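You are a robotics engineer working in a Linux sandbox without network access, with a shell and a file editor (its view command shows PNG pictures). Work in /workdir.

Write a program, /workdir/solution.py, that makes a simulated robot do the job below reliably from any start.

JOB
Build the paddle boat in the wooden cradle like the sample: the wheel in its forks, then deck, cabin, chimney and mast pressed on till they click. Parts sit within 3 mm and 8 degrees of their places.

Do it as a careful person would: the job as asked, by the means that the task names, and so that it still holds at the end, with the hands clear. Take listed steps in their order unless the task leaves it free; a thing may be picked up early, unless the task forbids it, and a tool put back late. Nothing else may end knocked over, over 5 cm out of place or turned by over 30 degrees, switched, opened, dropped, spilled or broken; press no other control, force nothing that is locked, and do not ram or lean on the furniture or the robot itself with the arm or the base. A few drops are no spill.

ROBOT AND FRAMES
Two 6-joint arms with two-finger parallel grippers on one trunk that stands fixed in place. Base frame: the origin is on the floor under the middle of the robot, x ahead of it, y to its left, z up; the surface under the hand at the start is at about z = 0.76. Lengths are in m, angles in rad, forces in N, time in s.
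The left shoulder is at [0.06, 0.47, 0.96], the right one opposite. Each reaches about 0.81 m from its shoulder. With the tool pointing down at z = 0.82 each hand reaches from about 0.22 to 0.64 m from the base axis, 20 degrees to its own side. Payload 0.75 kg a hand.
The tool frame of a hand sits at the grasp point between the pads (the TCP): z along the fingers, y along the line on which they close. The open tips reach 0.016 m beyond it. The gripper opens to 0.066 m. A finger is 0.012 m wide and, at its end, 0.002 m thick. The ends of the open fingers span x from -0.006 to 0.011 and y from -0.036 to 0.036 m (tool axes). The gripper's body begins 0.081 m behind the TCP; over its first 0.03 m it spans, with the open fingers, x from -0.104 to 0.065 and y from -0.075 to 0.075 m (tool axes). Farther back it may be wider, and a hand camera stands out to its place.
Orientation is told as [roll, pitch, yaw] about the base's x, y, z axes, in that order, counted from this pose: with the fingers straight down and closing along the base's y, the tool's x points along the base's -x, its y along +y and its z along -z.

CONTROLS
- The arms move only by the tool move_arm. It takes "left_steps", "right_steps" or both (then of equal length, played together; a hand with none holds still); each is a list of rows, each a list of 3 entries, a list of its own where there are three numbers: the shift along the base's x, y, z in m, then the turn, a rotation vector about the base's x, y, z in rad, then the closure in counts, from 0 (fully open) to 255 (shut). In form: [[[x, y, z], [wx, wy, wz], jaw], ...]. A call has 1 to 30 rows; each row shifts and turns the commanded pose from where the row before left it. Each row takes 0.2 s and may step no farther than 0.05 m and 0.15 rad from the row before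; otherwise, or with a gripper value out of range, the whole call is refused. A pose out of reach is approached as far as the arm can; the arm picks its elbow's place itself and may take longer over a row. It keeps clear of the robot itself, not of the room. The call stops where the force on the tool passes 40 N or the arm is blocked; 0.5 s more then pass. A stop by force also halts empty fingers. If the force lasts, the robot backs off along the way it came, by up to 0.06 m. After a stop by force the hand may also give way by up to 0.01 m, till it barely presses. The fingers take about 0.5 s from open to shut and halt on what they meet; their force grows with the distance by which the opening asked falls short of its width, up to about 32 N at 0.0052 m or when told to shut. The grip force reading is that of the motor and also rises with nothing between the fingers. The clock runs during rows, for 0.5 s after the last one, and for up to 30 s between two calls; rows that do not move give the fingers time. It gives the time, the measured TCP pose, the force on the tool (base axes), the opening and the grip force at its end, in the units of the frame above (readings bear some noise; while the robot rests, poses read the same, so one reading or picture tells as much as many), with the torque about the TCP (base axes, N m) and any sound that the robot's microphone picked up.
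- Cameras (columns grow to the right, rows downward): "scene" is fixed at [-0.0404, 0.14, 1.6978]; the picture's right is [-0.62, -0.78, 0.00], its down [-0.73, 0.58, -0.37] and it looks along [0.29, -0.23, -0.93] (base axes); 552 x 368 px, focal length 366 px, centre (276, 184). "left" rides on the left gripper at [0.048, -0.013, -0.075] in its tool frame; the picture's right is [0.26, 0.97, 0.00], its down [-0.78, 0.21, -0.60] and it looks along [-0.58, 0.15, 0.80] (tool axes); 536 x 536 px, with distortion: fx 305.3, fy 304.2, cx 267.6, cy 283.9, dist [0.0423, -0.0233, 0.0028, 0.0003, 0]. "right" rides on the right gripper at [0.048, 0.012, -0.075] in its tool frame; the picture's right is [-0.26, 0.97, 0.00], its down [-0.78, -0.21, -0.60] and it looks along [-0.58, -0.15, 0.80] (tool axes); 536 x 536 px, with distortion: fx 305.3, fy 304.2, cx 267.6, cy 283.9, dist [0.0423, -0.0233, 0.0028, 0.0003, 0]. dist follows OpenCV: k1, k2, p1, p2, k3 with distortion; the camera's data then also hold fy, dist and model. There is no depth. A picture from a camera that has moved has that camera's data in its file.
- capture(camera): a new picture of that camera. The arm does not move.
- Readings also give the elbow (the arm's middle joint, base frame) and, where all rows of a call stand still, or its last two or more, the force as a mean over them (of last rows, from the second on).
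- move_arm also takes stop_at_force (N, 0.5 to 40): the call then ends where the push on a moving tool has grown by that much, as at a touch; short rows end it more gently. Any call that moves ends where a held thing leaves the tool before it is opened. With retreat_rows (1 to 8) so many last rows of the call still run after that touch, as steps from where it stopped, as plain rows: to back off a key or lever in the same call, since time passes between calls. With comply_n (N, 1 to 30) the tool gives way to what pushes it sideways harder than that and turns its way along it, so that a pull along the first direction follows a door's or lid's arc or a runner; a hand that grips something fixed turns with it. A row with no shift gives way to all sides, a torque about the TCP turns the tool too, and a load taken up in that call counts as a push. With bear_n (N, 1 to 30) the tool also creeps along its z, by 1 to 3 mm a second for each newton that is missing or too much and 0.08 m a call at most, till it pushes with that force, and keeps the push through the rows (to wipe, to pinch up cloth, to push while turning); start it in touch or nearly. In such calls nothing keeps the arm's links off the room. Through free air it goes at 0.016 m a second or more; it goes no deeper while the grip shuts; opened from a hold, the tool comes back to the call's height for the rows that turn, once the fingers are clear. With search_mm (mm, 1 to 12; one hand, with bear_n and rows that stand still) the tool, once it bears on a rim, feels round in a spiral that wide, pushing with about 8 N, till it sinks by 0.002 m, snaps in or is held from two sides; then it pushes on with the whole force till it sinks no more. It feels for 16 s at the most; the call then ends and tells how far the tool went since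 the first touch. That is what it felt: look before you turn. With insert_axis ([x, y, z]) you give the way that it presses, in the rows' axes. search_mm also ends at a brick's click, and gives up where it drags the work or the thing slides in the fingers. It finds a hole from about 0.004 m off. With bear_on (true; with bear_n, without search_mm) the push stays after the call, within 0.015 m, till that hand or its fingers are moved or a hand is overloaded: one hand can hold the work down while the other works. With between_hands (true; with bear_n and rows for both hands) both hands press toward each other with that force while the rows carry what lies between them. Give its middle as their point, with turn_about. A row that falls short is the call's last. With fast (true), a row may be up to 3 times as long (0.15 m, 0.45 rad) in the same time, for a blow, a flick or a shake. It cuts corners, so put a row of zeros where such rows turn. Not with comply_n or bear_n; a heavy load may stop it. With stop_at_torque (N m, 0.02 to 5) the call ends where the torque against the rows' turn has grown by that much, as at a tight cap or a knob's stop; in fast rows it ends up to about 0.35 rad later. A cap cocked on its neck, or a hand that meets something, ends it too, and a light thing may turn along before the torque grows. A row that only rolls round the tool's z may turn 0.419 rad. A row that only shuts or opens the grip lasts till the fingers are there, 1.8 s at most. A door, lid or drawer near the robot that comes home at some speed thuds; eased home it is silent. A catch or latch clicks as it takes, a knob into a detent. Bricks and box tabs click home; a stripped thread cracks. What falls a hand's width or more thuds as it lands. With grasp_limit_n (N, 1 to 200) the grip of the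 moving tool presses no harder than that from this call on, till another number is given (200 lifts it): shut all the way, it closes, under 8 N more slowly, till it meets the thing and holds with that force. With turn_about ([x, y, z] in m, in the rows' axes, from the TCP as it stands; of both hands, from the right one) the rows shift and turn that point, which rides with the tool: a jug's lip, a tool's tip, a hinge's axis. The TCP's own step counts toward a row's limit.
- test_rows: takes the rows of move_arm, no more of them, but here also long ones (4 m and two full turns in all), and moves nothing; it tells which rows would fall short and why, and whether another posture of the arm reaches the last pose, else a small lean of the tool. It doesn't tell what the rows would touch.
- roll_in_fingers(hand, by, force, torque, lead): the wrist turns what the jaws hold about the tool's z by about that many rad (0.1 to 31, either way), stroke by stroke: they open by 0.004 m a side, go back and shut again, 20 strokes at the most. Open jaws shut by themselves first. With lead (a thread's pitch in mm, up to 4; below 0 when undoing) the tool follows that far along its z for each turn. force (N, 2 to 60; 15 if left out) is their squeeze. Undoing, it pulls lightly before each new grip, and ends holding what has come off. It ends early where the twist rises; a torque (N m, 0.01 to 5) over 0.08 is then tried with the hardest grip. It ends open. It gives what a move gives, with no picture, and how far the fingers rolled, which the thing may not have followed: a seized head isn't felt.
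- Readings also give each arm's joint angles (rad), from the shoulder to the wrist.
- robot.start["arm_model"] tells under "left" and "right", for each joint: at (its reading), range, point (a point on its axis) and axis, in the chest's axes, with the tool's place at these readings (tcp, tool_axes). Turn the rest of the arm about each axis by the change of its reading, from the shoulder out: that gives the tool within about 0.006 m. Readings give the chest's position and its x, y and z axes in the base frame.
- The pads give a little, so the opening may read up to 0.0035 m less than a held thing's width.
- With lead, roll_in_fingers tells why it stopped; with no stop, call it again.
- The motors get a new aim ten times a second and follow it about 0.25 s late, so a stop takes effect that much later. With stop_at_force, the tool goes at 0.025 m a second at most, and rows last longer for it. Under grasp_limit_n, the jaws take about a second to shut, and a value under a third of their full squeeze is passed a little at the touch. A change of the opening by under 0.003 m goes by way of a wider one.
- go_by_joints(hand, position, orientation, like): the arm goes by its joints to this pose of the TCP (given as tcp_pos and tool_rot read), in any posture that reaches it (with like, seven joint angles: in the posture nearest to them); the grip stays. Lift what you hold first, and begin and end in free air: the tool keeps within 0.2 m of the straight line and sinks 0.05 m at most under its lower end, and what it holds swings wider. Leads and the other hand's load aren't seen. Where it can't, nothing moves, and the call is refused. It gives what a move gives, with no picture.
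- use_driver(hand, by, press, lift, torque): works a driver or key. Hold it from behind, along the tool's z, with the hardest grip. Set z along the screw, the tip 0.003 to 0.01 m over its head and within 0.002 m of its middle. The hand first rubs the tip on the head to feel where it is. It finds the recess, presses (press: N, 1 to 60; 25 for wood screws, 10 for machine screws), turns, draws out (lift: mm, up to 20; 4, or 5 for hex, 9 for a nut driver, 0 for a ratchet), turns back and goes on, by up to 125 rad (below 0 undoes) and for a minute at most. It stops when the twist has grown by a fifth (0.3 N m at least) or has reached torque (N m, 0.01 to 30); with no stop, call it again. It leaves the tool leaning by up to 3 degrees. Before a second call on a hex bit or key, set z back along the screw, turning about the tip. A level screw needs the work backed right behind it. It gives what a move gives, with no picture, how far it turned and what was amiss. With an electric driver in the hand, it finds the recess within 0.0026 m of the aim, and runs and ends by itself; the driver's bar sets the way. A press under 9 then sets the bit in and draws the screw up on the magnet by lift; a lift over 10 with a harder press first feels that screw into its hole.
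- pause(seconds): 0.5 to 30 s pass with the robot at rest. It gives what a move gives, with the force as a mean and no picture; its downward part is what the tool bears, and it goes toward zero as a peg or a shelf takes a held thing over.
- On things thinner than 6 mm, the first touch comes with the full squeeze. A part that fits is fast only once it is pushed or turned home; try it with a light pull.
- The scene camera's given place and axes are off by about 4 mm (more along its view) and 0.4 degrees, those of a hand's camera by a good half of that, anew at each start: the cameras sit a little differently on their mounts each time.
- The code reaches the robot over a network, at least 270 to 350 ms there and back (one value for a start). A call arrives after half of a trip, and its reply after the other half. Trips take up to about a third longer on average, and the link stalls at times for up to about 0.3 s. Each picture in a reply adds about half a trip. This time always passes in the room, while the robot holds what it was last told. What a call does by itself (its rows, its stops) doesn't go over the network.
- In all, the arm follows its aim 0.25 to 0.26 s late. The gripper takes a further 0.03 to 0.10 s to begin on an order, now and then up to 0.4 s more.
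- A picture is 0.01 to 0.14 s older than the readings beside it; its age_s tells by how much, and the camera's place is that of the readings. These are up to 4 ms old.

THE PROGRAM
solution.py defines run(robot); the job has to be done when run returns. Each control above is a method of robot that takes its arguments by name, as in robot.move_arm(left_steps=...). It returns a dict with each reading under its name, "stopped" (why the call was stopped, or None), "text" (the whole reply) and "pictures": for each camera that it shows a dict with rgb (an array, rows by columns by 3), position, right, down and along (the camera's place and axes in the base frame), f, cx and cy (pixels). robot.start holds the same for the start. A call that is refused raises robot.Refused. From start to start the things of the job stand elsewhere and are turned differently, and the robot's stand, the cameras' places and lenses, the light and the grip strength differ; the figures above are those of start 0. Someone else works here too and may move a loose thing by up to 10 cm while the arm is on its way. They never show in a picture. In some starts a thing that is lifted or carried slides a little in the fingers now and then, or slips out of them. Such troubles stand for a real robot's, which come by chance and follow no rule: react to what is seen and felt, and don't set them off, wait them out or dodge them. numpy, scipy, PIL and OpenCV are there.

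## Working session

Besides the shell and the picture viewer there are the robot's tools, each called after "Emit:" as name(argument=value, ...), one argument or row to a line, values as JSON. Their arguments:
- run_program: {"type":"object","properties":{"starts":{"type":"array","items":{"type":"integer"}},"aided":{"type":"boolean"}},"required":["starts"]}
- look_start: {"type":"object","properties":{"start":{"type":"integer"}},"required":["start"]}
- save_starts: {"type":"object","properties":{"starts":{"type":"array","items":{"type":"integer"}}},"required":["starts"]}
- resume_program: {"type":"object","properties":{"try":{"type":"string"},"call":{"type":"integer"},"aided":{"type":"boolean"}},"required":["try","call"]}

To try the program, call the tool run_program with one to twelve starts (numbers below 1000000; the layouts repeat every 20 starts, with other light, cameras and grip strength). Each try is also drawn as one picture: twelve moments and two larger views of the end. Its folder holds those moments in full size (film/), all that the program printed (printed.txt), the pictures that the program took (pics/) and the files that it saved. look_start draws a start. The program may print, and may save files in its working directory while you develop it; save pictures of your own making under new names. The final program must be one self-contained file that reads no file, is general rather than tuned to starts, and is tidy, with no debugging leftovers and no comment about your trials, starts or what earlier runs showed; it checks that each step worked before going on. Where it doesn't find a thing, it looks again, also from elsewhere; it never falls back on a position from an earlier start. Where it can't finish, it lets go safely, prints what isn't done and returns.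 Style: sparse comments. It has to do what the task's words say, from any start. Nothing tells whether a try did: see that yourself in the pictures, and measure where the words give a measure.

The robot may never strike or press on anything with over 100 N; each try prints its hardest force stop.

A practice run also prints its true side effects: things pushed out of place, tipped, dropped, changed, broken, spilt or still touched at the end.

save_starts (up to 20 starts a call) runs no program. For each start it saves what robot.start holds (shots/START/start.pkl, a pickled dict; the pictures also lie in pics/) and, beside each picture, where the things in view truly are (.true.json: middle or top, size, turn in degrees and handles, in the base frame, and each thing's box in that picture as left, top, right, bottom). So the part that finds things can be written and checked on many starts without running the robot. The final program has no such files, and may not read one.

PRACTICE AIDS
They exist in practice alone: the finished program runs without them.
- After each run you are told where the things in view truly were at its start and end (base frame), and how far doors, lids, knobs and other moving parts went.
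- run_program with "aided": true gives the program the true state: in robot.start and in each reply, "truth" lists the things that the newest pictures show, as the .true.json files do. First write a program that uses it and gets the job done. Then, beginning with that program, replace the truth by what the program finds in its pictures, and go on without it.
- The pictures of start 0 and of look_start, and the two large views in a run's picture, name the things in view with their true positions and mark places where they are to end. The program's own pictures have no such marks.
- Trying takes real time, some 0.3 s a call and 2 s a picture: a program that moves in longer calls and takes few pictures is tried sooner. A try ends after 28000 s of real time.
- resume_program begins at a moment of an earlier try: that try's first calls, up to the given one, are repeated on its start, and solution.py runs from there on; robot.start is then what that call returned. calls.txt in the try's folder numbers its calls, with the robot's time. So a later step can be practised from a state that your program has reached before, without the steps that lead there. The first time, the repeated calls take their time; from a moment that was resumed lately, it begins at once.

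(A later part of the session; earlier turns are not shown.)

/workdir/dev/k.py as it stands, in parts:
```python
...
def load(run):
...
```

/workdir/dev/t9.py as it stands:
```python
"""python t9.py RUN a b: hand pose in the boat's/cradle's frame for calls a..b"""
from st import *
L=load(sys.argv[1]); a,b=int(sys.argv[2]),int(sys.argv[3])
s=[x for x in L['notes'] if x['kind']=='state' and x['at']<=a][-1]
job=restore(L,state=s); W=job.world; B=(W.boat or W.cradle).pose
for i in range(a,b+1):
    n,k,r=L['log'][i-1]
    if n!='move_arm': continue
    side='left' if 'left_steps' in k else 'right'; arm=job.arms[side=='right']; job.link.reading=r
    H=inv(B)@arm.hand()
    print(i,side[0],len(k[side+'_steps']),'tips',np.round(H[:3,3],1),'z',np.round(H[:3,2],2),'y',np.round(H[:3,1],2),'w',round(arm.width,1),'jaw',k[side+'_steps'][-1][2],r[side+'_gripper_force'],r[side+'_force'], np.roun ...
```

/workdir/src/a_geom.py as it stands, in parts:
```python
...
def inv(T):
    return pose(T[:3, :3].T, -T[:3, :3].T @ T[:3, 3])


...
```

View /workdir/pics/z.png

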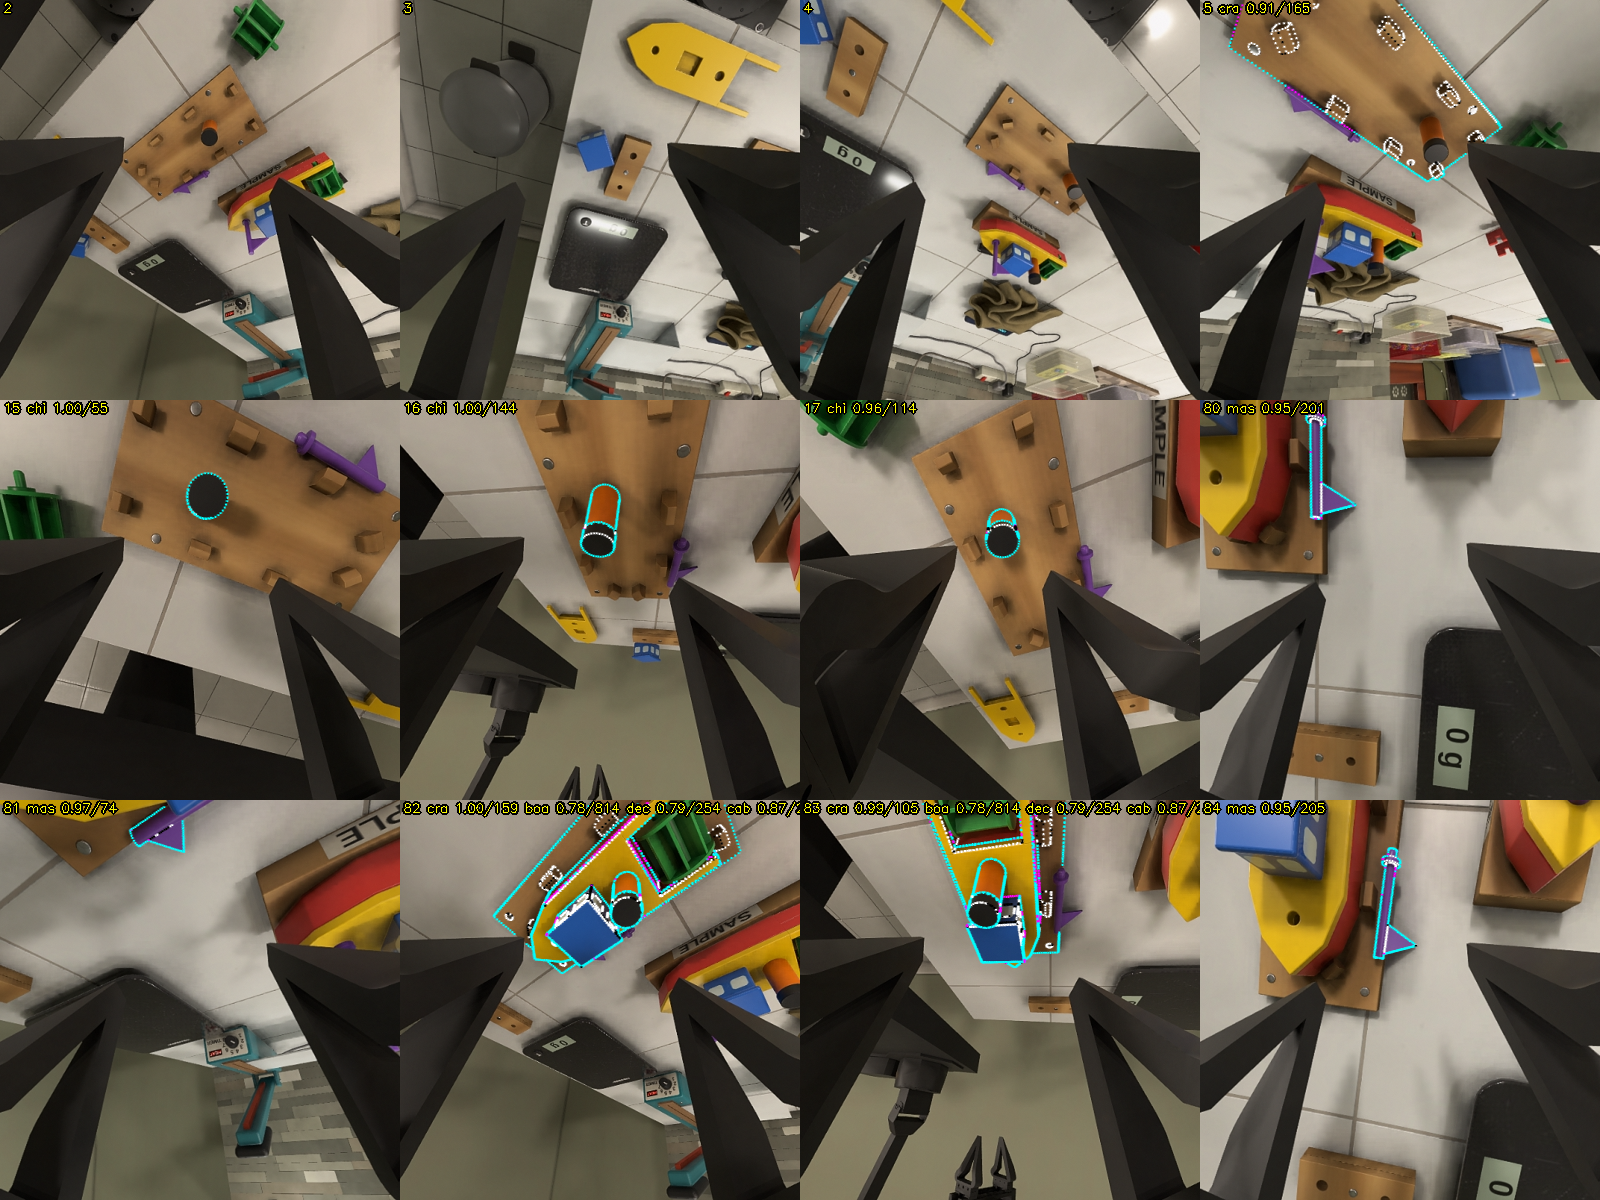

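```bash
cd /workdir/dev; cat ../src/d_arm.py; cat > t18.py <<'EOF'
from st import *
L=load(sys.argv[1]); a,b=int(sys.argv[2]),int(sys.argv[3])
for i in range(a,b):
    n,k,r=L['log'][i]
    if n=='capture': print(i,'cap',k); continue
    if isinstance(r,str): print(i,n,r); continue
    side='left' if 'left_steps' in k else 'right'
    print(i,n,side,len(k.get(side+'_steps',[])),{x:y for x,y in k.items() if 'steps' not in x},np.round(np.array(r[side+'_tcp_pos'])*1000,1),r[side+'_force'],r[side+'_gripper_width'],r['stopped'])
for s in L['notes']:
    if s['kind'] in('step',) and a<=s['at']<=b+20:
        T=s['things'][sys.argv[4]][0]; C=s['things']['cradle'][0]
        print(s['at'],np.round(inv(C)@T,2))
EOF
python t18.py 034_start103 56 74 mast
```

```text
# ---------------------------------------------------------------- the arms

JOINTS = [0, 1, 3, 4, 5, 6]
DOWNWARD = np.diag([-1.0, 1.0, -1.0])
TIPS = shift(3.2, 0, 16.3)
# A joint comes to rest short of its command by its play, and gives way to the arm's weight.
PLAY = np.array([0.0027, 0.0185, 0.0075, 0.0023, 0.0032, 0.003])
SAG = np.array([0.0, 0.0225, 0.009, 0.14, 0.035, 0.0])
STIFFNESS = np.array([500.0, 500, 500, 100, 100, 100])
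RUN_UP = np.array([0.008, 0.025, 0.015, 0.01, 0.01, 0.012])
DRIFT = np.array([0.0, 0.0, 0.0, 0.0, -0.0027, 0.0])
LIFT = np.array([0.0, -1.0, 0.0, 0.0, 1.0, 0.0])


class Trouble(Exception):
    """A step did not work; the job goes on from what is then seen."""


class Link:
    """The robot, with its latest readings."""

    def __init__(self, robot):
        self.robot, self.reading = robot, robot.start
        self.snaps = self.pops = 0

    def call(self, control, **arguments):
        try:
            self.reading = getattr(self.robot, control)(**arguments)
        except self.robot.Refused as why:
            raise Trouble(f"the robot refused a move: {why}")
        heard = str(self.reading.get("heard"))
        self.snaps += heard.count("snap") + heard.count("click")
        self.pops += heard.count("pop")
        dbg(self.reading.get("heard") and "  heard " + heard, self.reading["stopped"])
        return self.reading

    def picture(self, camera):
        return self.robot.capture(camera=camera)["pictures"][camera]


def jaw_counts(width):
    return int(np.clip(round(255 * (1 - width / 66)), 0, 255))


def attitude(yaw, lean=0.0):
    """The hand's turn: pointing down, leant away from its camera, then turned about the vertical."""
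    return rot_z(yaw) @ rot_y(-lean) @ DOWNWARD


class Arm:
    def __init__(self, link, side):
        self.link, self.side = link, side
        start = link.robot.start
        model = start["arm_model"][side]
        chest = pose(np.array(start["chest axes"]).T, 1000 * np.array(start["chest position"]))
        self.at = np.array(model["at"])[JOINTS]
        self.limits = np.array(model["range"])[JOINTS] + [0.12, -0.12]
        self.limits[2, 0], self.limits[4, 0] = 0.3, 0.3
        self.points = apply(chest, 1000 * np.array(model["point"])[JOINTS])
        self.axes = unit(np.array(model["axis"])[JOINTS] @ chest[:3, :3].T)
        u, _, vt = np.linalg.svd(np.array(model["tool_axes"]).T)
        self.tcp = chest @ pose(u @ vt, 1000 * np.array(model["tcp"]))
        self.shoulder = self.points[1]
        self.wrist = apply(inv(self.tcp), self.points[4])
        self.offsets, self.tool = np.zeros(6), TIPS
        self.sign = np.sign(self.shoulder[1])
        self.camera = inv(self.tcp_read()) @ View(start["pictures"][side]).pose
        self.mount, self.known = inv(TIPS) @ self.camera, None
        self.aim, self.jaw = self.q, 0
        self.held = self.grip = self.taken = None

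    def tcp_read(self):
        turn, place = (self.link.reading[self.side + key] for key in ("_tool_rot", "_tcp_pos"))
        return pose(Rotation.from_euler("xyz", turn).as_matrix() @ DOWNWARD, 1000 * np.array(place))

    def angles_at(self, T):
        """The joint angles as a reading of the TCP tells them, which is finer than their own reading."""
        q = np.array(self.link.reading[self.side + "_joint angles"])[JOINTS]
        for _ in range(2):
            here, axes, points = self.chain(q)
            q = q + np.linalg.solve(np.c_[np.cross(axes, here[:3, 3] - points), axes].T, gap(T, here))
        return q

    @property
    def q(self):
        if self.known is None or self.known[0] is not self.link.reading:
            self.known = self.link.reading, self.angles_at(self.tcp_read())
        return self.known[1].copy()

    @property
    def width(self):
        return 1000 * self.link.reading[self.side + "_gripper_width"]

    @property
    def borne(self):
        """The upward push on the hand."""
        return self.link.reading[self.side + "_force"][2]

    def chain(self, q):
        """The TCP's pose and the joints' axes and places at these angles."""
        R, p = np.eye(3), np.zeros(3)
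        axes, points = np.zeros((6, 3)), np.zeros((6, 3))
        for k in range(6):
            axes[k], points[k] = R @ self.axes[k], R @ self.points[k] + p
            R = R @ rot(self.axes[k] * (q[k] - self.at[k]))
            p = points[k] - R @ self.points[k]
        return pose(R, p) @ self.tcp, axes, points

    def hand(self, q=None):
        """Where the fingertips truly are at these readings."""
        return self.chain((self.q if q is None else q) + self.offsets)[0] @ self.tool

    def jacobian(self, q, point):
        _, axes, points = self.chain(q + self.offsets)
        return np.c_[np.cross(axes, point - points), axes].T

    def solve(self, H):
        """The readings at which the hand is at H, with the elbow up, or None."""
        T = H @ inv(self.tool)
        a, d = self.axes, np.zeros(6)
        upper, fore = self.points[2] - self.shoulder, self.points[4] - self.points[2]
        goal = apply(T, self.wrist) - self.shoulder
        bend = (goal @ goal - upper @ upper - fore @ fore) / (2 * norm(upper) * norm(fore))
        if abs(bend) > 1:
            return None
        d[0] = turn_about(a[0], upper + fore, goal)
        d[2] = np.arccos(bend) - turn_about(a[2], upper, fore)
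        R1, R3 = rot(a[0] * d[0]), rot(a[2] * d[2])
        d[1] = turn_about(a[1], upper + R3 @ fore, R1.T @ goal)
        M = (R1 @ rot(a[1] * d[1]) @ R3).T @ T[:3, :3] @ self.tcp[:3, :3].T
        d[4] = np.arccos(np.clip(a[3] @ M @ a[5], -1, 1)) - turn_about(a[4], a[3], a[5])
        R5 = rot(a[4] * d[4])
        d[3] = turn_about(a[3], R5 @ a[5], M @ a[5])
        d[5] = turn_about(a[5], a[4], (rot(a[3] * d[3]) @ R5).T @ M @ a[4])
        q = wrap(self.at + d - self.offsets)
        return q if self.allows(q) else None

    def allows(self, q, margin=0.0):
        return bool(((q > self.limits[:, 0] + margin) & (q < self.limits[:, 1] - margin)).all())

    def strain(self, q):
        """How awkward a posture is."""
        return float((max(0, 1.35 - q[2]) / 0.35) ** 2 + (max(0, 0.7 - q[4]) / 0.35) ** 2
                     + (max(0, q[4] - 1.9) / 0.2) ** 2 + (q[3] / 2.2) ** 2 + (q[5] / 2.7) ** 6)

    def sag(self, q):
        T, axes, points = self.chain(q)
        masses = ((points[2], 2, 0.9), (points[4], 4, 0.9), (apply(T, (0, 0, -110)), 6, 1.0))
        return SAG * [sum(m * cross(p - points[k], UP) @ axes[k] for p, last, m in masses if k < last) / 1000
                      for k in range(6)]

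    def send(self, aims, **options):
        """Plays commanded joint angles, a row or more for each."""
        rows, last = [], self.chain(self.aim)[0]
        for a, b in zip([self.aim] + aims, aims):
            step = gap(self.chain(b)[0], last)
            n = int(max(norm(step[:3]) / 46, norm(step[3:]) / 0.138)) + 1
            for k in range(1, n + 1):
                T = self.chain(a + (b - a) * k / n)[0]
                step, last = gap(T, last), T
                rows.append([(step[:3] / 1000).tolist(), step[3:].tolist(), self.jaw])
        for k in range(0, len(rows), 30):
            reply = self.link.call("move_arm", **{self.side + "_steps": rows[k:k + 30]}, **options)
            if reply["stopped"]:
                self.aim = self.q
                raise Trouble("the arm was stopped: " + reply["stopped"])
        self.aim = aims[-1]

    def follow(self, path, trust=1.0, drift=0.0):
        """Moves through these readings, leading each joint by its play. Learns from where the joints end."""
        last, aims, way = self.q, [], np.zeros(6)
        for q in path:
            way = np.clip(way + (q - last) / 0.0006, -1, 1)
            aims.append(q + self.sag(q) + PLAY * way - drift)
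            last = q
        self.send(aims + aims[-1:])
        lead = self.aim - self.q - self.sag(self.q)
        likely = np.where(np.abs(way) == 1, PLAY * way, np.clip(lead, -PLAY, PLAY))
        self.aim = self.aim + trust * (likely - lead)

    def lower(self, path):
        """Goes down through these readings, to end in touch."""
        self.follow(path, 0, DRIFT)

    def eased(self, a, b, speed):
        """Readings from a to b along which the hand starts and ends gently; speed in mm a row."""
        steps = [gap(self.hand(a + (b - a) * (k + 1) / 4), self.hand(a + (b - a) * k / 4)) for k in range(4)]
        n = int(1.25 * 4 * max(max(norm(s[:3]) / speed, norm(s[3:]) / 0.135) for s in steps)) + 1
        t = np.arange(1, n + 1) / n
        return [a + (b - a) * s for s in 0.5 * t + 0.5 * (3 * t * t - 2 * t ** 3)]

    def line(self, H, speed=12.0, trust=1.0):
        """Moves the hand straight to H."""
        here = self.hand()
        step = gap(H, here)
        n = int(max(norm(step[:3]) / speed, norm(step[3:]) / 0.1)) + 1
        self.follow([self.reach(nudged(here, step * k / n)) for k in range(1, n + 1)], trust)

    def back_off(self, by, speed=10.0):
        """Draws the hand back along its fingers, or as nearly so as the arm can."""
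        here = self.hand()
        inward = unit(self.shoulder - here[:3, 3]) * (1, 1, 0)
        ways = [unit(way + k * inward) for k in (0, 0.3, 1) for way in (-here[:3, 2], UP)]
        ends = [shift(*(by * way)) @ here for way in ways]
        self.line(next((H for H in ends if self.solve(H) is not None), ends[0]), speed)

    def creep(self, goal, joints, rest=None):
        """Brings some joints to the goal with a run-up, since they stick over short steps; the others keep to rest."""
        q = self.q
        moving = np.isin(np.arange(6), joints)
        goal = np.where(moving, goal, q)
        way = np.where((goal >= q) | np.isin(np.arange(6), (1, 2)), 1, -1)
        start = goal - way * np.maximum(RUN_UP, way * (goal - q)) * moving
        path = [start] * 2 * bool(norm(start - q) > 1e-9) + [start + (goal - start) * s for s in (0.4, 0.75, 1)]
        self.follow(path, 0.6, 0.0 if rest is None else (q - rest) * ~moving)

    def trim(self, H, point, firm, joints):
        """The readings that bring the hand nearest to H by these joints alone, and the miss that is left."""
        q, P = self.q, shift(*point)
        for _ in range(2):
            here = self.hand(q) @ P
            J, r = self.jacobian(q, here[:3, 3])[:, joints], gap(H @ P, here)
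            d = np.linalg.solve(J.T @ firm @ J, J.T @ firm @ r)
            q[joints] += d
        r = r - J @ d
        return q, float(np.sqrt(r @ firm @ r))

    def poise(self, H, point, firm, above):
        """Brings the hand to rest above H, so that the shoulder alone lowers it to there, as finely as firm says."""
        P = shift(*point)
        off = gap(H @ P, self.hand() @ P)
        if norm(off[:2]) > 7 or norm(off[3:]) > 4 * DEG:
            self.line(shift(z=max(-off[2], above + 5)) @ H, 6)
        for attempt in range(9):
            if self.trim(H, point, firm, [1])[1] < 1 + 0.1 * attempt:
                return
            q, left = self.trim(H, point, firm, [1, 3, 4, 5])
            high = gap(self.hand(np.where(np.arange(6) == 1, self.q, q)) @ P, H @ P)[2]
            if left < 0.75 + 0.05 * attempt and high > 0.6 * above:
                self.creep(q, [k for k in (3, 4, 5) if abs(q[k] - self.q[k]) > 0.0008])
            else:
                q = self.reach(H)
                q[1] += above / self.jacobian(q, H[:3, 3])[2, 1]
                self.creep(q, range(6))

    def reach(self, H):
        q = self.solve(H)
        if q is None:
            raise Trouble("the place is out of reach")
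        return q

    def push(self, q, point, force):
        """Makes a point of the hand, which was in touch at the readings q, bear down with about this force."""
        torque = -force * self.jacobian(q, apply(self.hand(q), point))[2] / 1000
        self.send([q + self.sag(q) + torque / STIFFNESS + PLAY * np.clip(torque / STIFFNESS / PLAY, -1, 1)] * 3)

    def steered(self, H, point):
        """The readings to aim at so that the wrist slides a point, which is in touch, to its place at H."""
        q = self.trim(H, point, firmness((0.3, 0.3, 2), 2), [3, 4, 5])[0]
        return q + PLAY * np.clip((q - self.q) / 0.002, -1, 1)

    def wipe(self, step, force):
        """Moves by the step while bearing down."""
        rows = [[(s * step / 1000).tolist(), [0, 0, 0], self.jaw] for s in [0] * 3 + [1 / 8] * 8]
        self.link.call("move_arm", **{self.side + "_steps": rows}, bear_n=force)
        self.aim = self.q + self.sag(self.q)

    def set_jaw(self, width, relax=False):
        self.jaw, q = jaw_counts(width), self.q
        self.send([q + self.sag(q) if relax else self.aim] * 5)

    def view(self, picture=None):
        view = View(picture or self.link.picture(self.side))
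        view.arm, view.q, view.opening = self, self.angles_at(view.pose @ inv(self.camera)), self.width
        return self.place_view(view)

    def place_view(self, view):
        view.pose = self.hand(view.q) @ self.mount
        view.blind = grown(view.paint(finger_solids(view.opening), self.hand(view.q)), 2)
        return view

    def fit_mount(self, views):
        """Finds the camera's place on the hand from the outline of the fingers."""
        mount, firm = self.mount, firmness(2.5, 0.15)
        for reaches in ((25, 18, 12), (8, 5, 3, 2)):
            info, pull = np.zeros((6, 6)), np.zeros(6)
            for view in views:
                bare = copy.copy(view)
                bare.pose, bare.blind = mount, np.zeros_like(view.blind)
                camera = pose(None, mount[:3, 3])
                fingers = joined([(Shape(finger_solids(view.opening)), inv(camera))], 1.5)
                fit = Fit([bare], fingers, camera, firm, reaches)
                if fit.share > 0.4:
                    info += fit.info
                    pull += fit.info @ gap(fit.pose, camera)
            d = np.linalg.solve(info + firm, pull)
            mount = nudged(mount, -d)
        self.mount = mount
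56 move_arm left 5 {} [418.4 209.6 802. ] [-5.4, 4.1, 2.7] 0.0165 None
57 move_arm left 5 {} [419.4 209.  802.9] [-5.8, 4.7, -2.3] 0.0406 None
58 move_arm left 7 {} [419.7 206.9 859.8] [0.4, 0.0, -6.3] 0.0406 None
59 move_arm left 11 {} [ 296.9  406.5 1008.9] [8.9, -4.1, 1.4] 0.0661 None
60 move_arm right 17 {} [429.3 -32.6 850.5] [-9.9, -13.0, 2.0] 0.066 None
61 cap {'camera': 'right'}
62 move_arm right 12 {} [398.6 -19.8 846.5] [-0.6, -1.1, 2.3] 0.066 None
63 cap {'camera': 'right'}
64 move_arm right 19 {} [421.3 -21.2 822.4] [-2.5, -3.2, 2.6] 0.0 None
65 move_arm right 4 {} [427.8 -14.6 825.7] [-0.4, -0.9, -0.4] 0.0 None
66 move_arm right 5 {} [423.  -18.8 797.7] [-7.8, -8.2, 4.4] 0.0 None
67 move_arm right 11 {'bear_n': 3} [457.8 -34.5 780.6] [-17.3, -11.3, 4.0] 0.0 None
68 move_arm right 6 {} [460.3 -41.1 798.7] [-2.8, -1.8, -6.4] 0.0 None
69 move_arm right 17 {} [ 299.  -397.5 1012.6] [9.6, 2.7, 2.3] 0.0659 None
70 move_arm left 7 {} [375.9 315.9 896.6] [-8.2, 4.5, 0.2] 0.0661 None
71 cap {'camera': 'left'}
72 move_arm left 18 {} [392.9 361.5 888. ] [-8.7, 0.2, 0.7] 0.0661 None
73 cap {'camera': 'left'}
59 [[-0.04 -0.04  1.    0.97]
 [-0.99 -0.1  -0.05 45.65]
 [ 0.1  -0.99 -0.04 -4.01]
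 [ 0.    0.    0.    1.  ]]
69 [[-0.   -0.05  1.   28.2 ]
 [-0.87 -0.5  -0.03 88.57]
 [ 0.5  -0.87 -0.04  4.85]
 [ 0.    0.    0.    1.  ]]
```

```bash
cd /workdir; grep -n "fingertips on" runs/03[234]_*/dbg.txt | grep -v "on deck\|on cabin\|on chimney" | cut -c1-150; cat runs/034_start11/dbg.txt | cut -c1-150
```

```text
runs/032_start3/dbg.txt:20:[166/48]   fingertips on mast [1.5 1.2 3.1] 6.4
runs/033_start11/dbg.txt:28:[157/53]   fingertips on wheel [-0.8 -0.2  0.5] 3.7
runs/033_start11/dbg.txt:29:[167/55]   fingertips on wheel [0.6 0.5 1.1] 6.5
runs/033_start11/dbg.txt:30:[177/57]   fingertips on wheel [-0.3 -0.3 -0.2] 1.6
runs/033_start11/dbg.txt:31:[186/59]   fingertips on wheel [-0.1 -0.1 -1.5] 3.4
runs/033_start2/dbg.txt:77:[277/90]   fingertips on mast [-0.7 -0.7  0.7] 2.1
runs/034_start103/dbg.txt:3:[67/23]   fingertips on mast [1.5 1.7 2.9] 4.4
runs/034_start11/dbg.txt:133:[625/166]   fingertips on mast [-0.2  0.1  0.9] 3.6
[40/17] mast right right False 12.9
[52/19]   at grip 4 [ 1.4  0.4  1.5 -0.1 -0.2 -0.2]
[67/23] hull left left True 0.5
[69/24] !! the hull is not where it was
[73/26] hull left left True 0.5
[83/28]   at grip 0 [ 0.3  1.2  0.8  0.3  0.2 -0.1]
[90/31]   look 5.89
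[93/32]   look 0.5
[94/32]   down [ 0.8 -0.1  3.6] [-3.5, 5.3, 6.7] 4
[95/32]   down [0.3 0.7 3.6] [1.5, 1.0, -0.2] 8
[96/32]   down [-0.2  2.   1.4] [4.9, -4.8, 2.1] 12
[101/34]   hull sits [-0.3 -1.1  0.2 -0.4 -0.1 -0. ] 0.93 snaps 0 pops 0
[105/36] wheel left left True 0.0
[112/38]   at grip 0 [ 0.8 -0.7  0.4  0.2  0.1  0.2]
[117/40]   look 10.99
[120/41]   look 0.99
[121/41]   down [-0.3 -1.4 -0.9] [-2.0, 2.9, 3.5] 4
[126/43]   wheel sits [ 0.7  0.  -0.2 -0.9  1.2  0. ] 0.79 snaps 0 pops 0
[131/45] deck left left True 2.7
[141/47]   at grip 1 [-0.3 -1.2 -0.2 -0.6  0.  -0.1]
[148/50]   look 7.88
[152/51]   look 1.41
[157/52]   look 1.66
[163/53]   look 1.34
[164/53]   down [-0.8 -0.1  2.7] [-2.5, 2.9, 6.7] 4
[165/53]   down [-0.9  0.2  2.7] [1.8, -1.0, 0.3] 8
[166/53]   down [-1.9  1.   2.8] [0.1, -0.9, 1.9] 12
[167/54]   seen [-1.8  0.8  2.7  0.7  0.3 -0.9]
[172/56]   deck sits [-0.1 -0.1  1.7 -2.3  1.3 -0.3] 0.64 snaps 0 pops 0
[177/57]   fingertips on deck [ 1.3 -1.7  1.8] 3.9
[178/57]   thumb 4 [ 1.6 -0.9  2.2] 1.9
[179/57]   thumb 8 [ 1.7 -1.   1.9] 3.8
[180/57]   heard snap
[180/57]   thumb 12 [ 1.5 -0.7  1.4] 7.1
[190/59]   fingertips on cabin [ 0.7 -0.7  3.3] 6.0
[203/61]   fingertips on cabin [-0.5  2.4  3. ] 2.0
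[214/63]   fingertips on cabin [ 0.8 -0.3  3.6] 5.9
[224/65]   fingertips on cabin [ 0.4 -0.6  3.8] 6.2
[233/67]   fingertips on cabin [ 0.1 -0.   3.5] 5.3
[244/69]   fingertips on cabin [-0.5 -0.4  2.9] 3.0
[253/71]   fingertips on cabin [-0.7 -0.5  3.6] 6.0
[264/73]   fingertips on cabin [ 0.1 -0.5  3.7] 4.8
[276/75]   fingertips on cabin [ 1.4 -1.8  3.6] 6.1
[291/77]   fingertips on cabin [ 0.6 -1.5  3.6] 8.4
[297/79] cabin right right False 6.0
[306/81]   at grip 0 [ 1.3 -0.3 -0.4 -0.1 -0.2 -0.6]
[328/85] cabin right left True 7.2
[332/87] !! the cabin is not where it was
[338/89]   seat [-0.6 -0.7  0.4  0.4 -0.2 -0.1] 0.91 642
[338/89]   review deck 0.92 375
[345/91]   fingertips on cabin [-0.3 -2.2  4. ] 5.8
[352/93] cabin left left True 0.7
[361/95]   at grip 1 [ 0.3 -2.3  0.6 -0.1 -0.6 -0.3]
[366/97]   look 6.1
[375/98]   look 2.47
[379/99]   look 1.34
[380/99]   down [-0.3 -0.4  1. ] [0.3, -0.7, 3.9] 4
[381/99]   heard snap
[381/99]   down [-0.5 -0.3  0.5] [2.7, -4.8, 0.7] 8
[386/101]   seat [-0.   0.1 -0.1 -0.2  0.   0.2] 0.95 523
[386/101]   cabin sits [ 0.4 -0.1 -0.2 -0.  -1.   0.1] 0.9 snaps 2 pops 0
[391/103] chimney left left True 0.0
[399/105]   at grip 0 [ 0.9 -0.1 -0.3  0.1  0.  -0.4]
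[403/106]   no watcher
[404/107]   slid [ 3.4 -0.6 -1.2  1.1  3.2 -0.1] 0.78
[404/107]   look 24.78
[414/108]   look 2.72
[422/109]   look 11.09
[425/110]   look 8.02
[429/111]   look 9.07
[435/111]   heard pop
[435/111]   down [-0.4  4.4 -5.8] [-2.2, 3.4, 10.2] 4
[440/113]   chimney sits [ -2.7   1.3  -6.    2.7   0.7 105.5] 0.26 snaps 2 pops 1
[440/113] !! the chimney does not sit in its place
[444/115]   seat [ 1.   0.1  0.3 -0.2  0.3 -0.4] 0.82 817
[444/115]   review deck 0.88 421
[444/115]   review cabin 0.9 318
[460/121]   heard snap
[460/121]   fingertips on cabin [-0.1 -0.9  1.4] 6.5
[465/123] chimney left right True 15.4
[473/125]   at grip 1 [ 1.2  1.   0.7  0.2  0.3 -0.1]
[476/126] !! there is no free way for the hand
[487/128]   seat [ 0.8 -0.2  0.3 -0.3  0.  -0.1] 0.92 640
[487/128]   review deck 0.96 342
[487/128]   review cabin 0.92 309
[491/130] chimney left right True 14.6
[500/132]   at grip 0 [ 0.9 -1.6  1.2 -0.1  0.2 -0.2]
[507/135]   other hand sees [-1.1 -0.8 -0.6  0.6  1.   0.7] 0.87 113
[507/135]   depth 0.88 [-0.   0.2 -0.2]
[509/136]   other hand sees [ 0.8 -0.1 -0.9 -0.8 -0.6 -0.7] 0.88 115
[509/136]   depth 0.86 [ 0.  -0.2  0.2]
[510/136]   taker at [ 1.3  0.1  1.6 -0.  -0.2  0.1]
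[515/137]   slid [-1.3 -0.6  3.5  0.8  0.8 -0.7] 0.91
[519/139]   watched [ 0.2  0.1 -0.8 -0.4 -0.1  0.3] 0.86
[519/139]   look 9.47
[528/141]   watched [-0.4  0.2  0.3 -0.5 -0.6  0.5] 0.86
[528/141]   look 1.62
[537/143]   watched [-0.3 -0.1  0.5  0.2  0.4 -0.1] 0.9
[537/143]   look 1.18
[538/143]   down [-0.2  0.   3.4] [-2.6, -5.6, 5.4] 4
[539/143]   down [-0.4 -0.3  3.3] [0.9, 1.9, 2.2] 8
[540/143]   down [-0.7 -0.4  3.5] [7.0, 10.9, 5.9] 12
[541/143]   down [-0.8 -0.5  3.5] [-2.7, -2.9, 7.4] 17
[542/143]   down [-0.6 -0.5  3.2] [12.6, 19.4, 12.9] 23
[544/145]   watched [-0.  -0.4  0.   0.7  0.4 -0.6] 0.87
[544/145]   seen [ 1.  -0.3  2.7 -0.4 -0.6 89.6]
[550/147]   chimney sits [-0.7  1.3  1.5 -0.4 -0.3 -0. ] 0.88 snaps 3 pops 1
[556/148]   heard snap
[556/148]   fingertips on chimney [-0.1 -0.7  1. ] 5.0
[562/150] mast right left True 6.1
[572/152]   at grip 1 [-1.6 -1.1 -0.7 -0.3  0.5 -0.3]
[575/153]   slid [ 0.7 -0.6  0.9 24.1  3.1  0.1] 0.85
[578/154]   slid [ 0.3  0.3 -3.2  7.  -2.7 -0.1] 0.91
[580/155]   other hand sees [ 0.9 -1.6  1.5 -1.5  1.6  3. ] 0.95 126
[580/155]   depth 0.84 [ 0.1 -0.5 -0.7]
[582/156]   other hand sees [ 0.8 -0.4  0.3 -0.  -0.1  0.4] 0.98 131
[582/156]   depth 0.84 [-0.   0.1  0.1]
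[583/156]   taker at [ 0.   0.4 -1.2  0.   0.2  0.5]
[592/159]   watched [ 1.1 -0.5 -0.7  0.3  1.8 -3.1] 0.89
[592/159]   look 12.18
[597/161]   watched [-0.3 -0.1  0.1  0.4 -0.2 -0.2] 0.89
[597/161]   look 1.64
[607/163]   watched [-0.   0.1 -0.1 -0.2 -0.1  0.1] 0.88
[607/163]   look 0.67
[608/163]   down [0.9 0.2 4.8] [-0.9, 0.0, 7.3] 4
[609/163]   down [-1.4  1.7  4.1] [5.3, -8.9, 1.7] 8
[610/163]   down [-1.8  1.7  2.2] [-3.7, 2.8, 0.0] 12
[611/163]   down [-2.4  2.1  1.1] [2.1, -4.2, 4.8] 17
[612/163]   heard snap
[612/163]   down [-2.3  1.1  0. ] [2.3, -6.0, 9.6] 23
[618/165]   seat [-1.  -0.3  0.4 -0.2 -0.2 -0.2] 0.91 893
[618/165]   mast sits [-0.1  0.1  0.1  0.3  0.   0.3] 0.92 snaps 5 pops 1
[625/166]   fingertips on mast [-0.2  0.1  0.9] 3.6
[626/166]   thumb 4 [-0.9  0.5  0.9] 3.1
[627/166]   thumb 8 [-0.7  0.1  0.6] 9.7
[628/166]   thumb 12 [-1.4  0.6  0.5] 6.9
[629/166]   thumb 17 [-1.4  0.5  0.5] 14.7
[634/167]   fingertips on chimney [ 1.4 -0.3  1.2] 4.7
[635/167]   thumb 4 [ 0.9 -0.4  1.1] 2.0
[636/167]   thumb 8 [ 0.9 -0.5  0.9] 9.1
[637/167]   thumb 12 [ 0.8 -0.4  0.8] 9.9
[638/167]   thumb 17 [ 0.8 -0.4  0.7] 14.6
[639/167]   thumb 23 [ 0.5 -0.1  0.7] 14.6
[644/168]   fingertips on cabin [-0.2 -0.8  2.5] 4.6
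[645/168]   thumb 4 [ 0.1 -0.6  2.5] 3.1
[646/168]   thumb 8 [ 0.1 -0.4  2.3] 6.3
[647/168]   thumb 12 [-0.  -0.5  2.2] 10.7
[648/168]   thumb 17 [-0.1 -0.5  2.1] 9.8
[649/168]   thumb 23 [-0.3 -0.6  2. ] 12.3
[656/169]   fingertips on deck [ 0.9 -1.   3.1] 7.6
[657/169]   thumb 4 [ 0.6 -1.4  3.5] 2.8
[658/169]   thumb 8 [ 0.7 -1.8  3.3] 5.6
[659/169]   thumb 12 [ 0.6 -1.9  3.1] 10.4
[660/169]   thumb 17 [ 0.3 -2.   3. ] 15.3
[661/169]   thumb 23 [ 0.2 -2.   2.8] 18.5
[666/171]   seat [-0.8 -0.8  0.1 -0.2  0.1 -0.3] 0.93 874
[666/171]   review deck 0.94 333
[666/171]   review cabin 0.95 289
[666/171]   review chimney 0.86 209
[666/171]   review mast 0.91 256
```

```bash
cd /workdir/dev; python t18.py 034_start11 186 206 cabin; python st.py 034_start11 "[57,58,59,60,61,62,63,64,65,66,75,76,77,78,79,80]" 380 4 full
```

```text
186 move_arm left 6 {} [537.1  26.1 850.5] [-6.5, 8.1, -0.1] 0.0 None
187 move_arm left 6 {} [536.7  24.1 851.3] [-8.6, 9.3, -1.1] 0.0 None
188 move_arm left 6 {} [536.2  24.8 849.3] [10.9, -9.6, 0.4] 0.0 None
189 move_arm left 5 {} [532.2  29.4 818.4] [-3.6, 3.2, 6.0] 0.0 None
190 move_arm left 11 {'bear_n': 3} [516.3  45.7 815.7] [12.8, -9.7, 6.0] 0.0 None
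191 move_arm left 6 {} [507.5  47.7 833.9] [0.4, 0.6, -5.7] 0.0 None
192 move_arm left 24 {} [456.7  14.4 845.9] [-2.4, 3.9, 1.5] 0.0662 None
193 cap {'camera': 'left'}
194 move_arm left 18 {} [515.2  48.8 860.6] [-12.8, 10.1, -0.9] 0.0662 None
195 cap {'camera': 'left'}
196 move_arm left 16 {} [527.6  36.2 848.1] [2.2, -3.6, 5.5] 0.0 None
197 move_arm left 6 {} [527.3  33.2 845.8] [-1.5, 1.5, -1.7] 0.0 None
198 move_arm left 6 {} [527.9  33.7 842.1] [-0.3, -0.1, -2.8] 0.0 None
199 move_arm left 6 {} [527.   34.3 839.3] [7.2, -8.0, -1.3] 0.0 None
200 move_arm left 6 {} [526.6  33.5 837.2] [6.2, -6.6, -1.0] 0.0 None
201 move_arm left 6 {} [527.3  34.1 835.6] [0.9, -0.6, -2.6] 0.0 None
202 move_arm left 5 {} [524.8  38.6 822. ] [-8.5, 8.1, 2.0] 0.0 None
203 move_arm left 11 {'bear_n': 3} [511.7  48.  811.7] [13.6, -9.9, 5.7] 0.0 None
204 move_arm left 6 {} [500.5  45.9 834.5] [-0.4, 1.1, -5.8] 0.0 None
205 move_arm left 28 {} [446.5  17.9 842.7] [-0.3, 1.8, -4.7] 0.066 None
192 [[ -0.87   0.49   0.    62.32]
 [ -0.49  -0.87  -0.   139.23]
 [  0.    -0.     1.    -4.9 ]
 [  0.     0.     0.     1.  ]]
205 [[ -0.74   0.52  -0.43  68.76]
 [ -0.45  -0.86  -0.25 133.61]
 [ -0.49   0.01   0.87  -1.9 ]
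 [  0.     0.     0.     1.  ]]
216 [[ -0.74   0.53  -0.4   67.67]
 [ -0.47  -0.85  -0.25 133.35]
 [ -0.47   0.01   0.88  -2.25]
 [  0.     0.     0.     1.  ]]
226 [[ -0.73   0.55  -0.4   65.86]
 [ -0.49  -0.83  -0.26 133.98]
 [ -0.47   0.01   0.88  -2.53]
 [  0.     0.     0.     1.  ]]
```

View /workdir/pics/z.png

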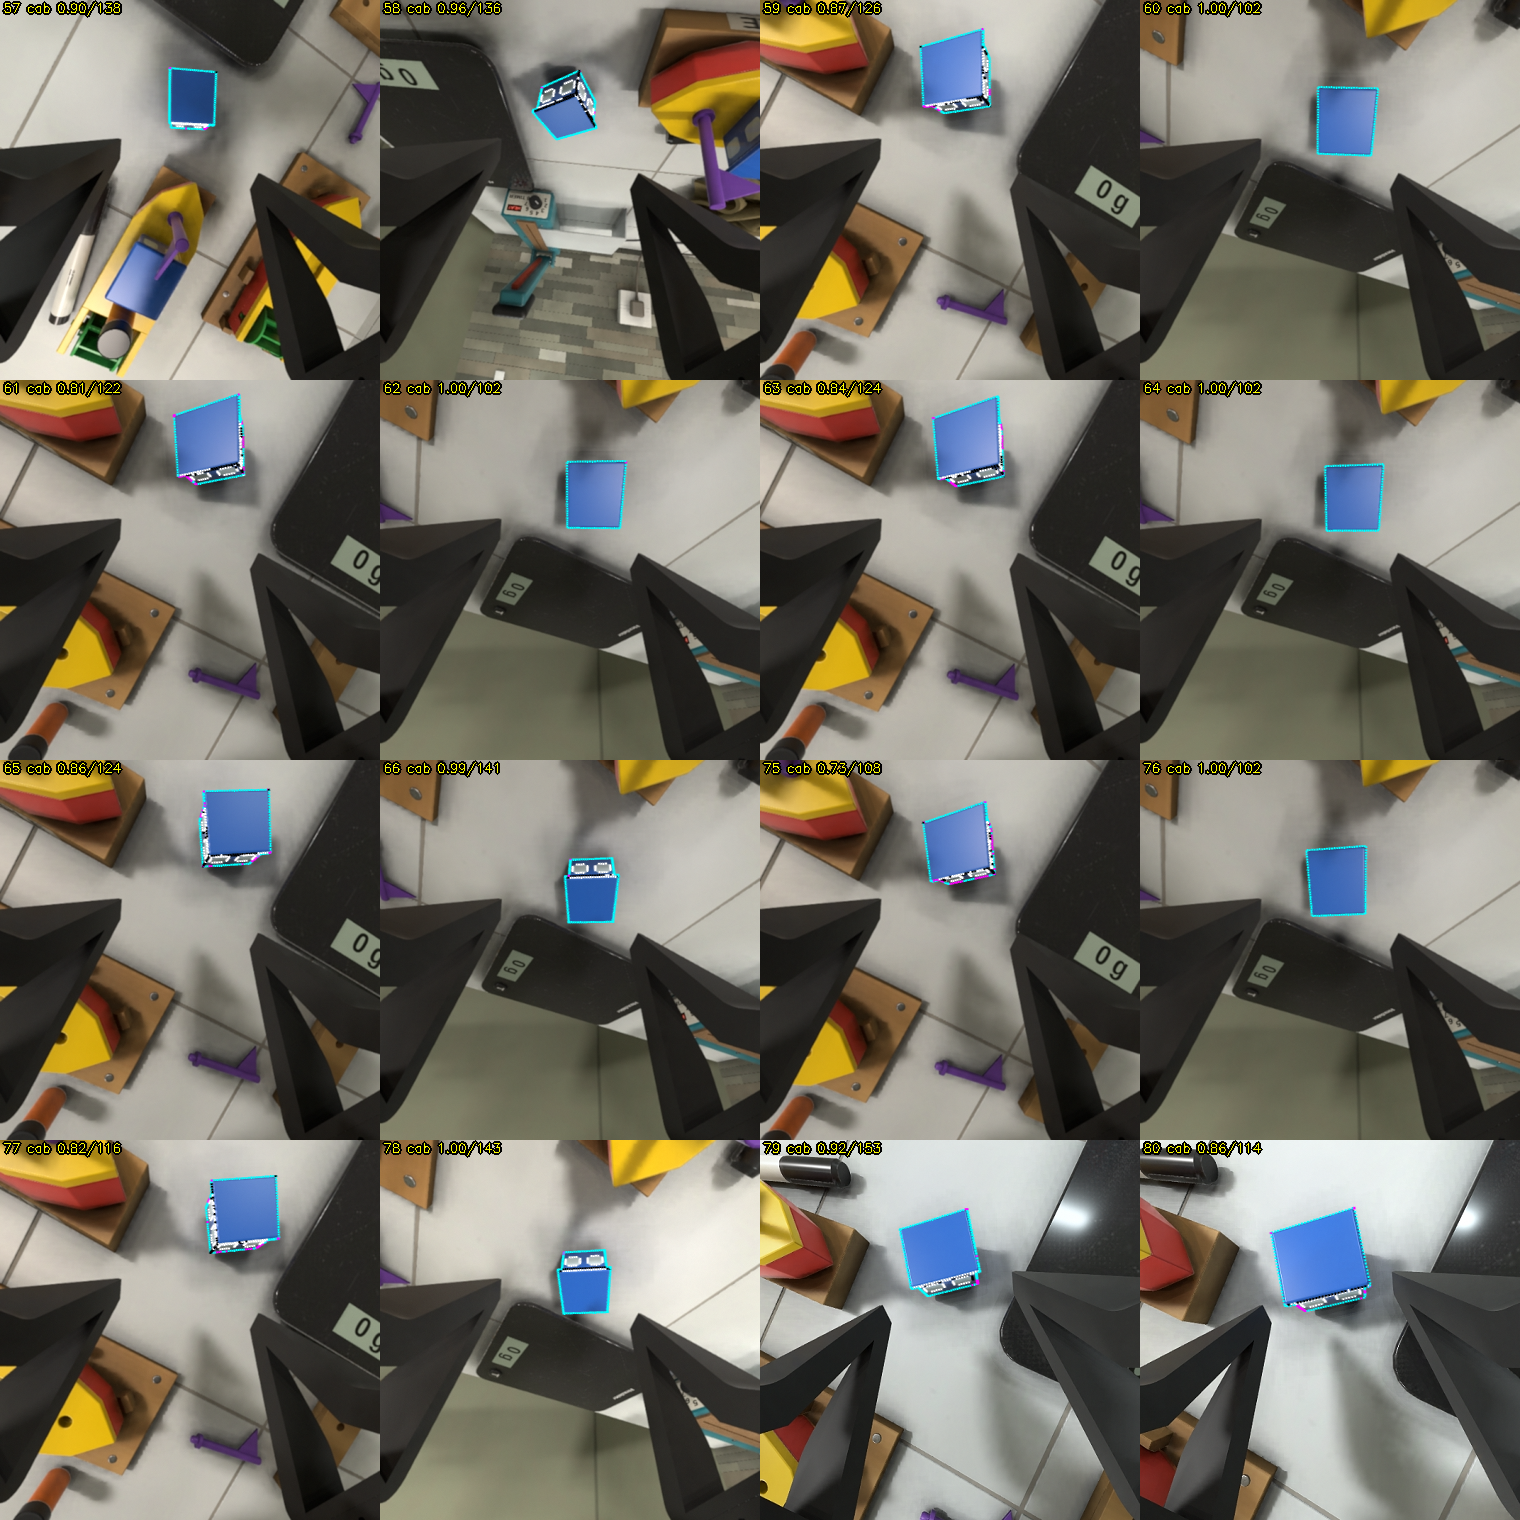

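```bash
cd /workdir/dev; python t9.py 034_start11 398 437; python st.py 034_start11 "range(103,121)" 320 5 full
```

```text
398 l 6 tips [ 60.7 -67.3  24.8] z [ 0.01  0.01 -1.  ] y [0.1  0.99 0.01] w 40.0 jaw 100 0.0 [4.4, -6.8, -0.3] 
399 l 6 tips [ 58.1 -68.   16.2] z [-0. -0. -1.] y [ 0.1   0.99 -0.  ] w 40.0 jaw 100 0.1 [-1.4, 2.5, 3.2] 
400 l 5 tips [ 58.1 -68.3  16. ] z [-0. -0. -1.] y [ 0.1   0.99 -0.  ] w 16.0 jaw 255 32.6 [-1.9, 1.3, 5.2] 
401 l 4 tips [ 57.  -68.3  49.9] z [-0. -0. -1.] y [ 0.09  1.   -0.  ] w 16.0 jaw 255 32.6 [-0.4, 0.4, -6.5] 
403 l 12 tips [-25.7  -0.3  76.3] z [-0. -0. -1.] y [ 0.  1. -0.] w 16.0 jaw 255 32.7 [1.2, -2.2, 4.5] 
405 l 6 tips [-20.9   2.   66.4] z [ 0.07  0.03 -1.  ] y [0.01 1.   0.03] w 16.0 jaw 255 33.0 [1.3, -2.2, 5.3] 
406 l 6 tips [-22.    1.1  66. ] z [ 0.06  0.03 -1.  ] y [0.   1.   0.03] w 16.0 jaw 255 33.3 [-4.0, 4.8, -3.1] 
407 l 6 tips [-19.6   2.5  66.7] z [ 0.07  0.03 -1.  ] y [0.01 1.   0.03] w 16.0 jaw 255 33.2 [4.1, -3.2, -0.2] 
408 l 6 tips [-21.1  -0.4  67. ] z [ 0.06  0.02 -1.  ] y [0.   1.   0.02] w 16.0 jaw 255 33.0 [-2.9, 3.3, -2.4] 
409 l 6 tips [-21.3   1.3  67.2] z [ 0.06  0.03 -1.  ] y [0.01 1.   0.03] w 16.0 jaw 255 33.2 [-0.1, -0.5, -1.2] 
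410 l 6 tips [-20.4   2.3  67.3] z [ 0.06  0.03 -1.  ] y [0.01 1.   0.03] w 16.0 jaw 255 32.6 [1.5, -0.5, -1.3] 
411 l 6 tips [-19.4   2.8  67.7] z [ 0.07  0.04 -1.  ] y [0.   1.   0.04] w 16.0 jaw 255 32.9 [2.7, -3.9, -1.3] 
412 l 6 tips [-20.    2.6  68.4] z [ 0.06  0.03 -1.  ] y [0.   1.   0.03] w 16.0 jaw 255 32.9 [2.5, -2.6, -2.0] 
413 l 6 tips [-21.9   1.2  68.9] z [ 0.05  0.03 -1.  ] y [0.01 1.   0.03] w 16.0 jaw 255 32.9 [-4.8, 6.0, -3.6] 
415 l 2 tips [-22.    0.5  73. ] z [-0.02  0.01 -1.  ] y [0.01 1.   0.01] w 16.0 jaw 255 32.7 [-8.3, 10.0, 0.3] 
416 l 6 tips [-19.4   3.3  73.1] z [-0.01  0.02 -1.  ] y [0.   1.   0.02] w 16.0 jaw 255 32.6 [3.6, -3.9, 0.1] 
417 l 6 tips [-19.    2.9  73.2] z [-0.01  0.02 -1.  ] y [0.01 1.   0.02] w 16.0 jaw 255 33.1 [-2.4, 1.4, -1.1] 
418 l 6 tips [-19.2   1.4  73.5] z [-0.01  0.01 -1.  ] y [0.01 1.   0.01] w 16.0 jaw 255 32.6 [-4.0, 3.8, -2.3] 
419 l 6 tips [-19.1   4.1  73.6] z [-0.01  0.02 -1.  ] y [0.   1.   0.02] w 16.0 jaw 255 32.7 [5.0, -5.0, -0.1] 
420 l 6 tips [-20.5   3.3  73.2] z [-0.02  0.02 -1.  ] y [0.   1.   0.02] w 16.0 jaw 255 33.3 [-0.2, 0.1, -0.8] 
421 l 6 tips [-20.2   2.5  73.6] z [-0.01  0.02 -1.  ] y [0.   1.   0.02] w 16.0 jaw 255 32.9 [2.6, -2.1, -0.7] 
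423 l 6 tips [-20.5   0.7  66.7] z [ 0.05  0.02 -1.  ] y [0.   1.   0.02] w 16.0 jaw 255 33.3 [1.0, -2.4, 4.8] 
424 l 6 tips [-19.8   1.6  66.5] z [ 0.05  0.03 -1.  ] y [0.   1.   0.03] w 16.0 jaw 255 33.5 [-0.9, 1.0, -1.3] 
426 l 3 tips [-22.6  -0.   71.9] z [-0.02  0.   -1.  ] y [0.01 1.   0.  ] w 16.0 jaw 255 33.4 [-7.5, 9.8, 0.2] 
427 l 6 tips [-20.4   2.4  72.1] z [-0.01  0.01 -1.  ] y [0.   1.   0.01] w 16.0 jaw 255 33.2 [-0.9, 1.4, 0.2] 
428 l 6 tips [-19.8   2.7  72.4] z [-0.01  0.01 -1.  ] y [0.   1.   0.01] w 16.0 jaw 255 32.9 [-0.4, 0.7, -1.5] 
430 l 6 tips [-16.7   5.1  82.4] z [ 0.08  0.05 -1.  ] y [0.01 1.   0.05] w 16.1 jaw 255 32.2 [0.6, -0.2, 25.6] 
431 l 6 tips [-16.3   5.2  83.2] z [ 0.08  0.05 -1.  ] y [0.01 1.   0.05] w 16.0 jaw 255 33.2 [-0.6, 2.2, 7.2] 
432 l 6 tips [-16.2   5.6  83.2] z [ 0.09  0.05 -1.  ] y [0.01 1.   0.05] w 16.0 jaw 255 33.1 [3.8, -4.2, 8.7] 
433 l 6 tips [-16.3   5.3  83.2] z [ 0.09  0.04 -1.  ] y [0.01 1.   0.04] w 16.0 jaw 255 32.9 [-0.5, 0.9, 4.8] 
434 l 6 tips [-16.4   5.1  83.1] z [ 0.09  0.04 -1.  ] y [0.   1.   0.04] w 15.9 jaw 255 33.2 [2.5, -1.0, 5.7] 
435 l 7 tips [-25.1   0.6  47.5] z [ 0.03 -0.01 -1.  ] y [ 0.    1.   -0.01] w 15.8 jaw 255 32.6 [-2.2, 3.4, 10.2] 
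436 l 5 tips [-24.8  -0.   44.2] z [ 0.03 -0.02 -1.  ] y [ 0.    1.   -0.02] w 37.8 jaw 108 0.1 [0.2, -1.0, 1.2] 
437 l 7 tips [-29.6  -2.6  89.9] z [ 0.01 -0.03 -1.  ] y [ 0.    1.   -0.03] w 37.8 jaw 108 0.1 [-0.9, 0.7, -6.0] 
```

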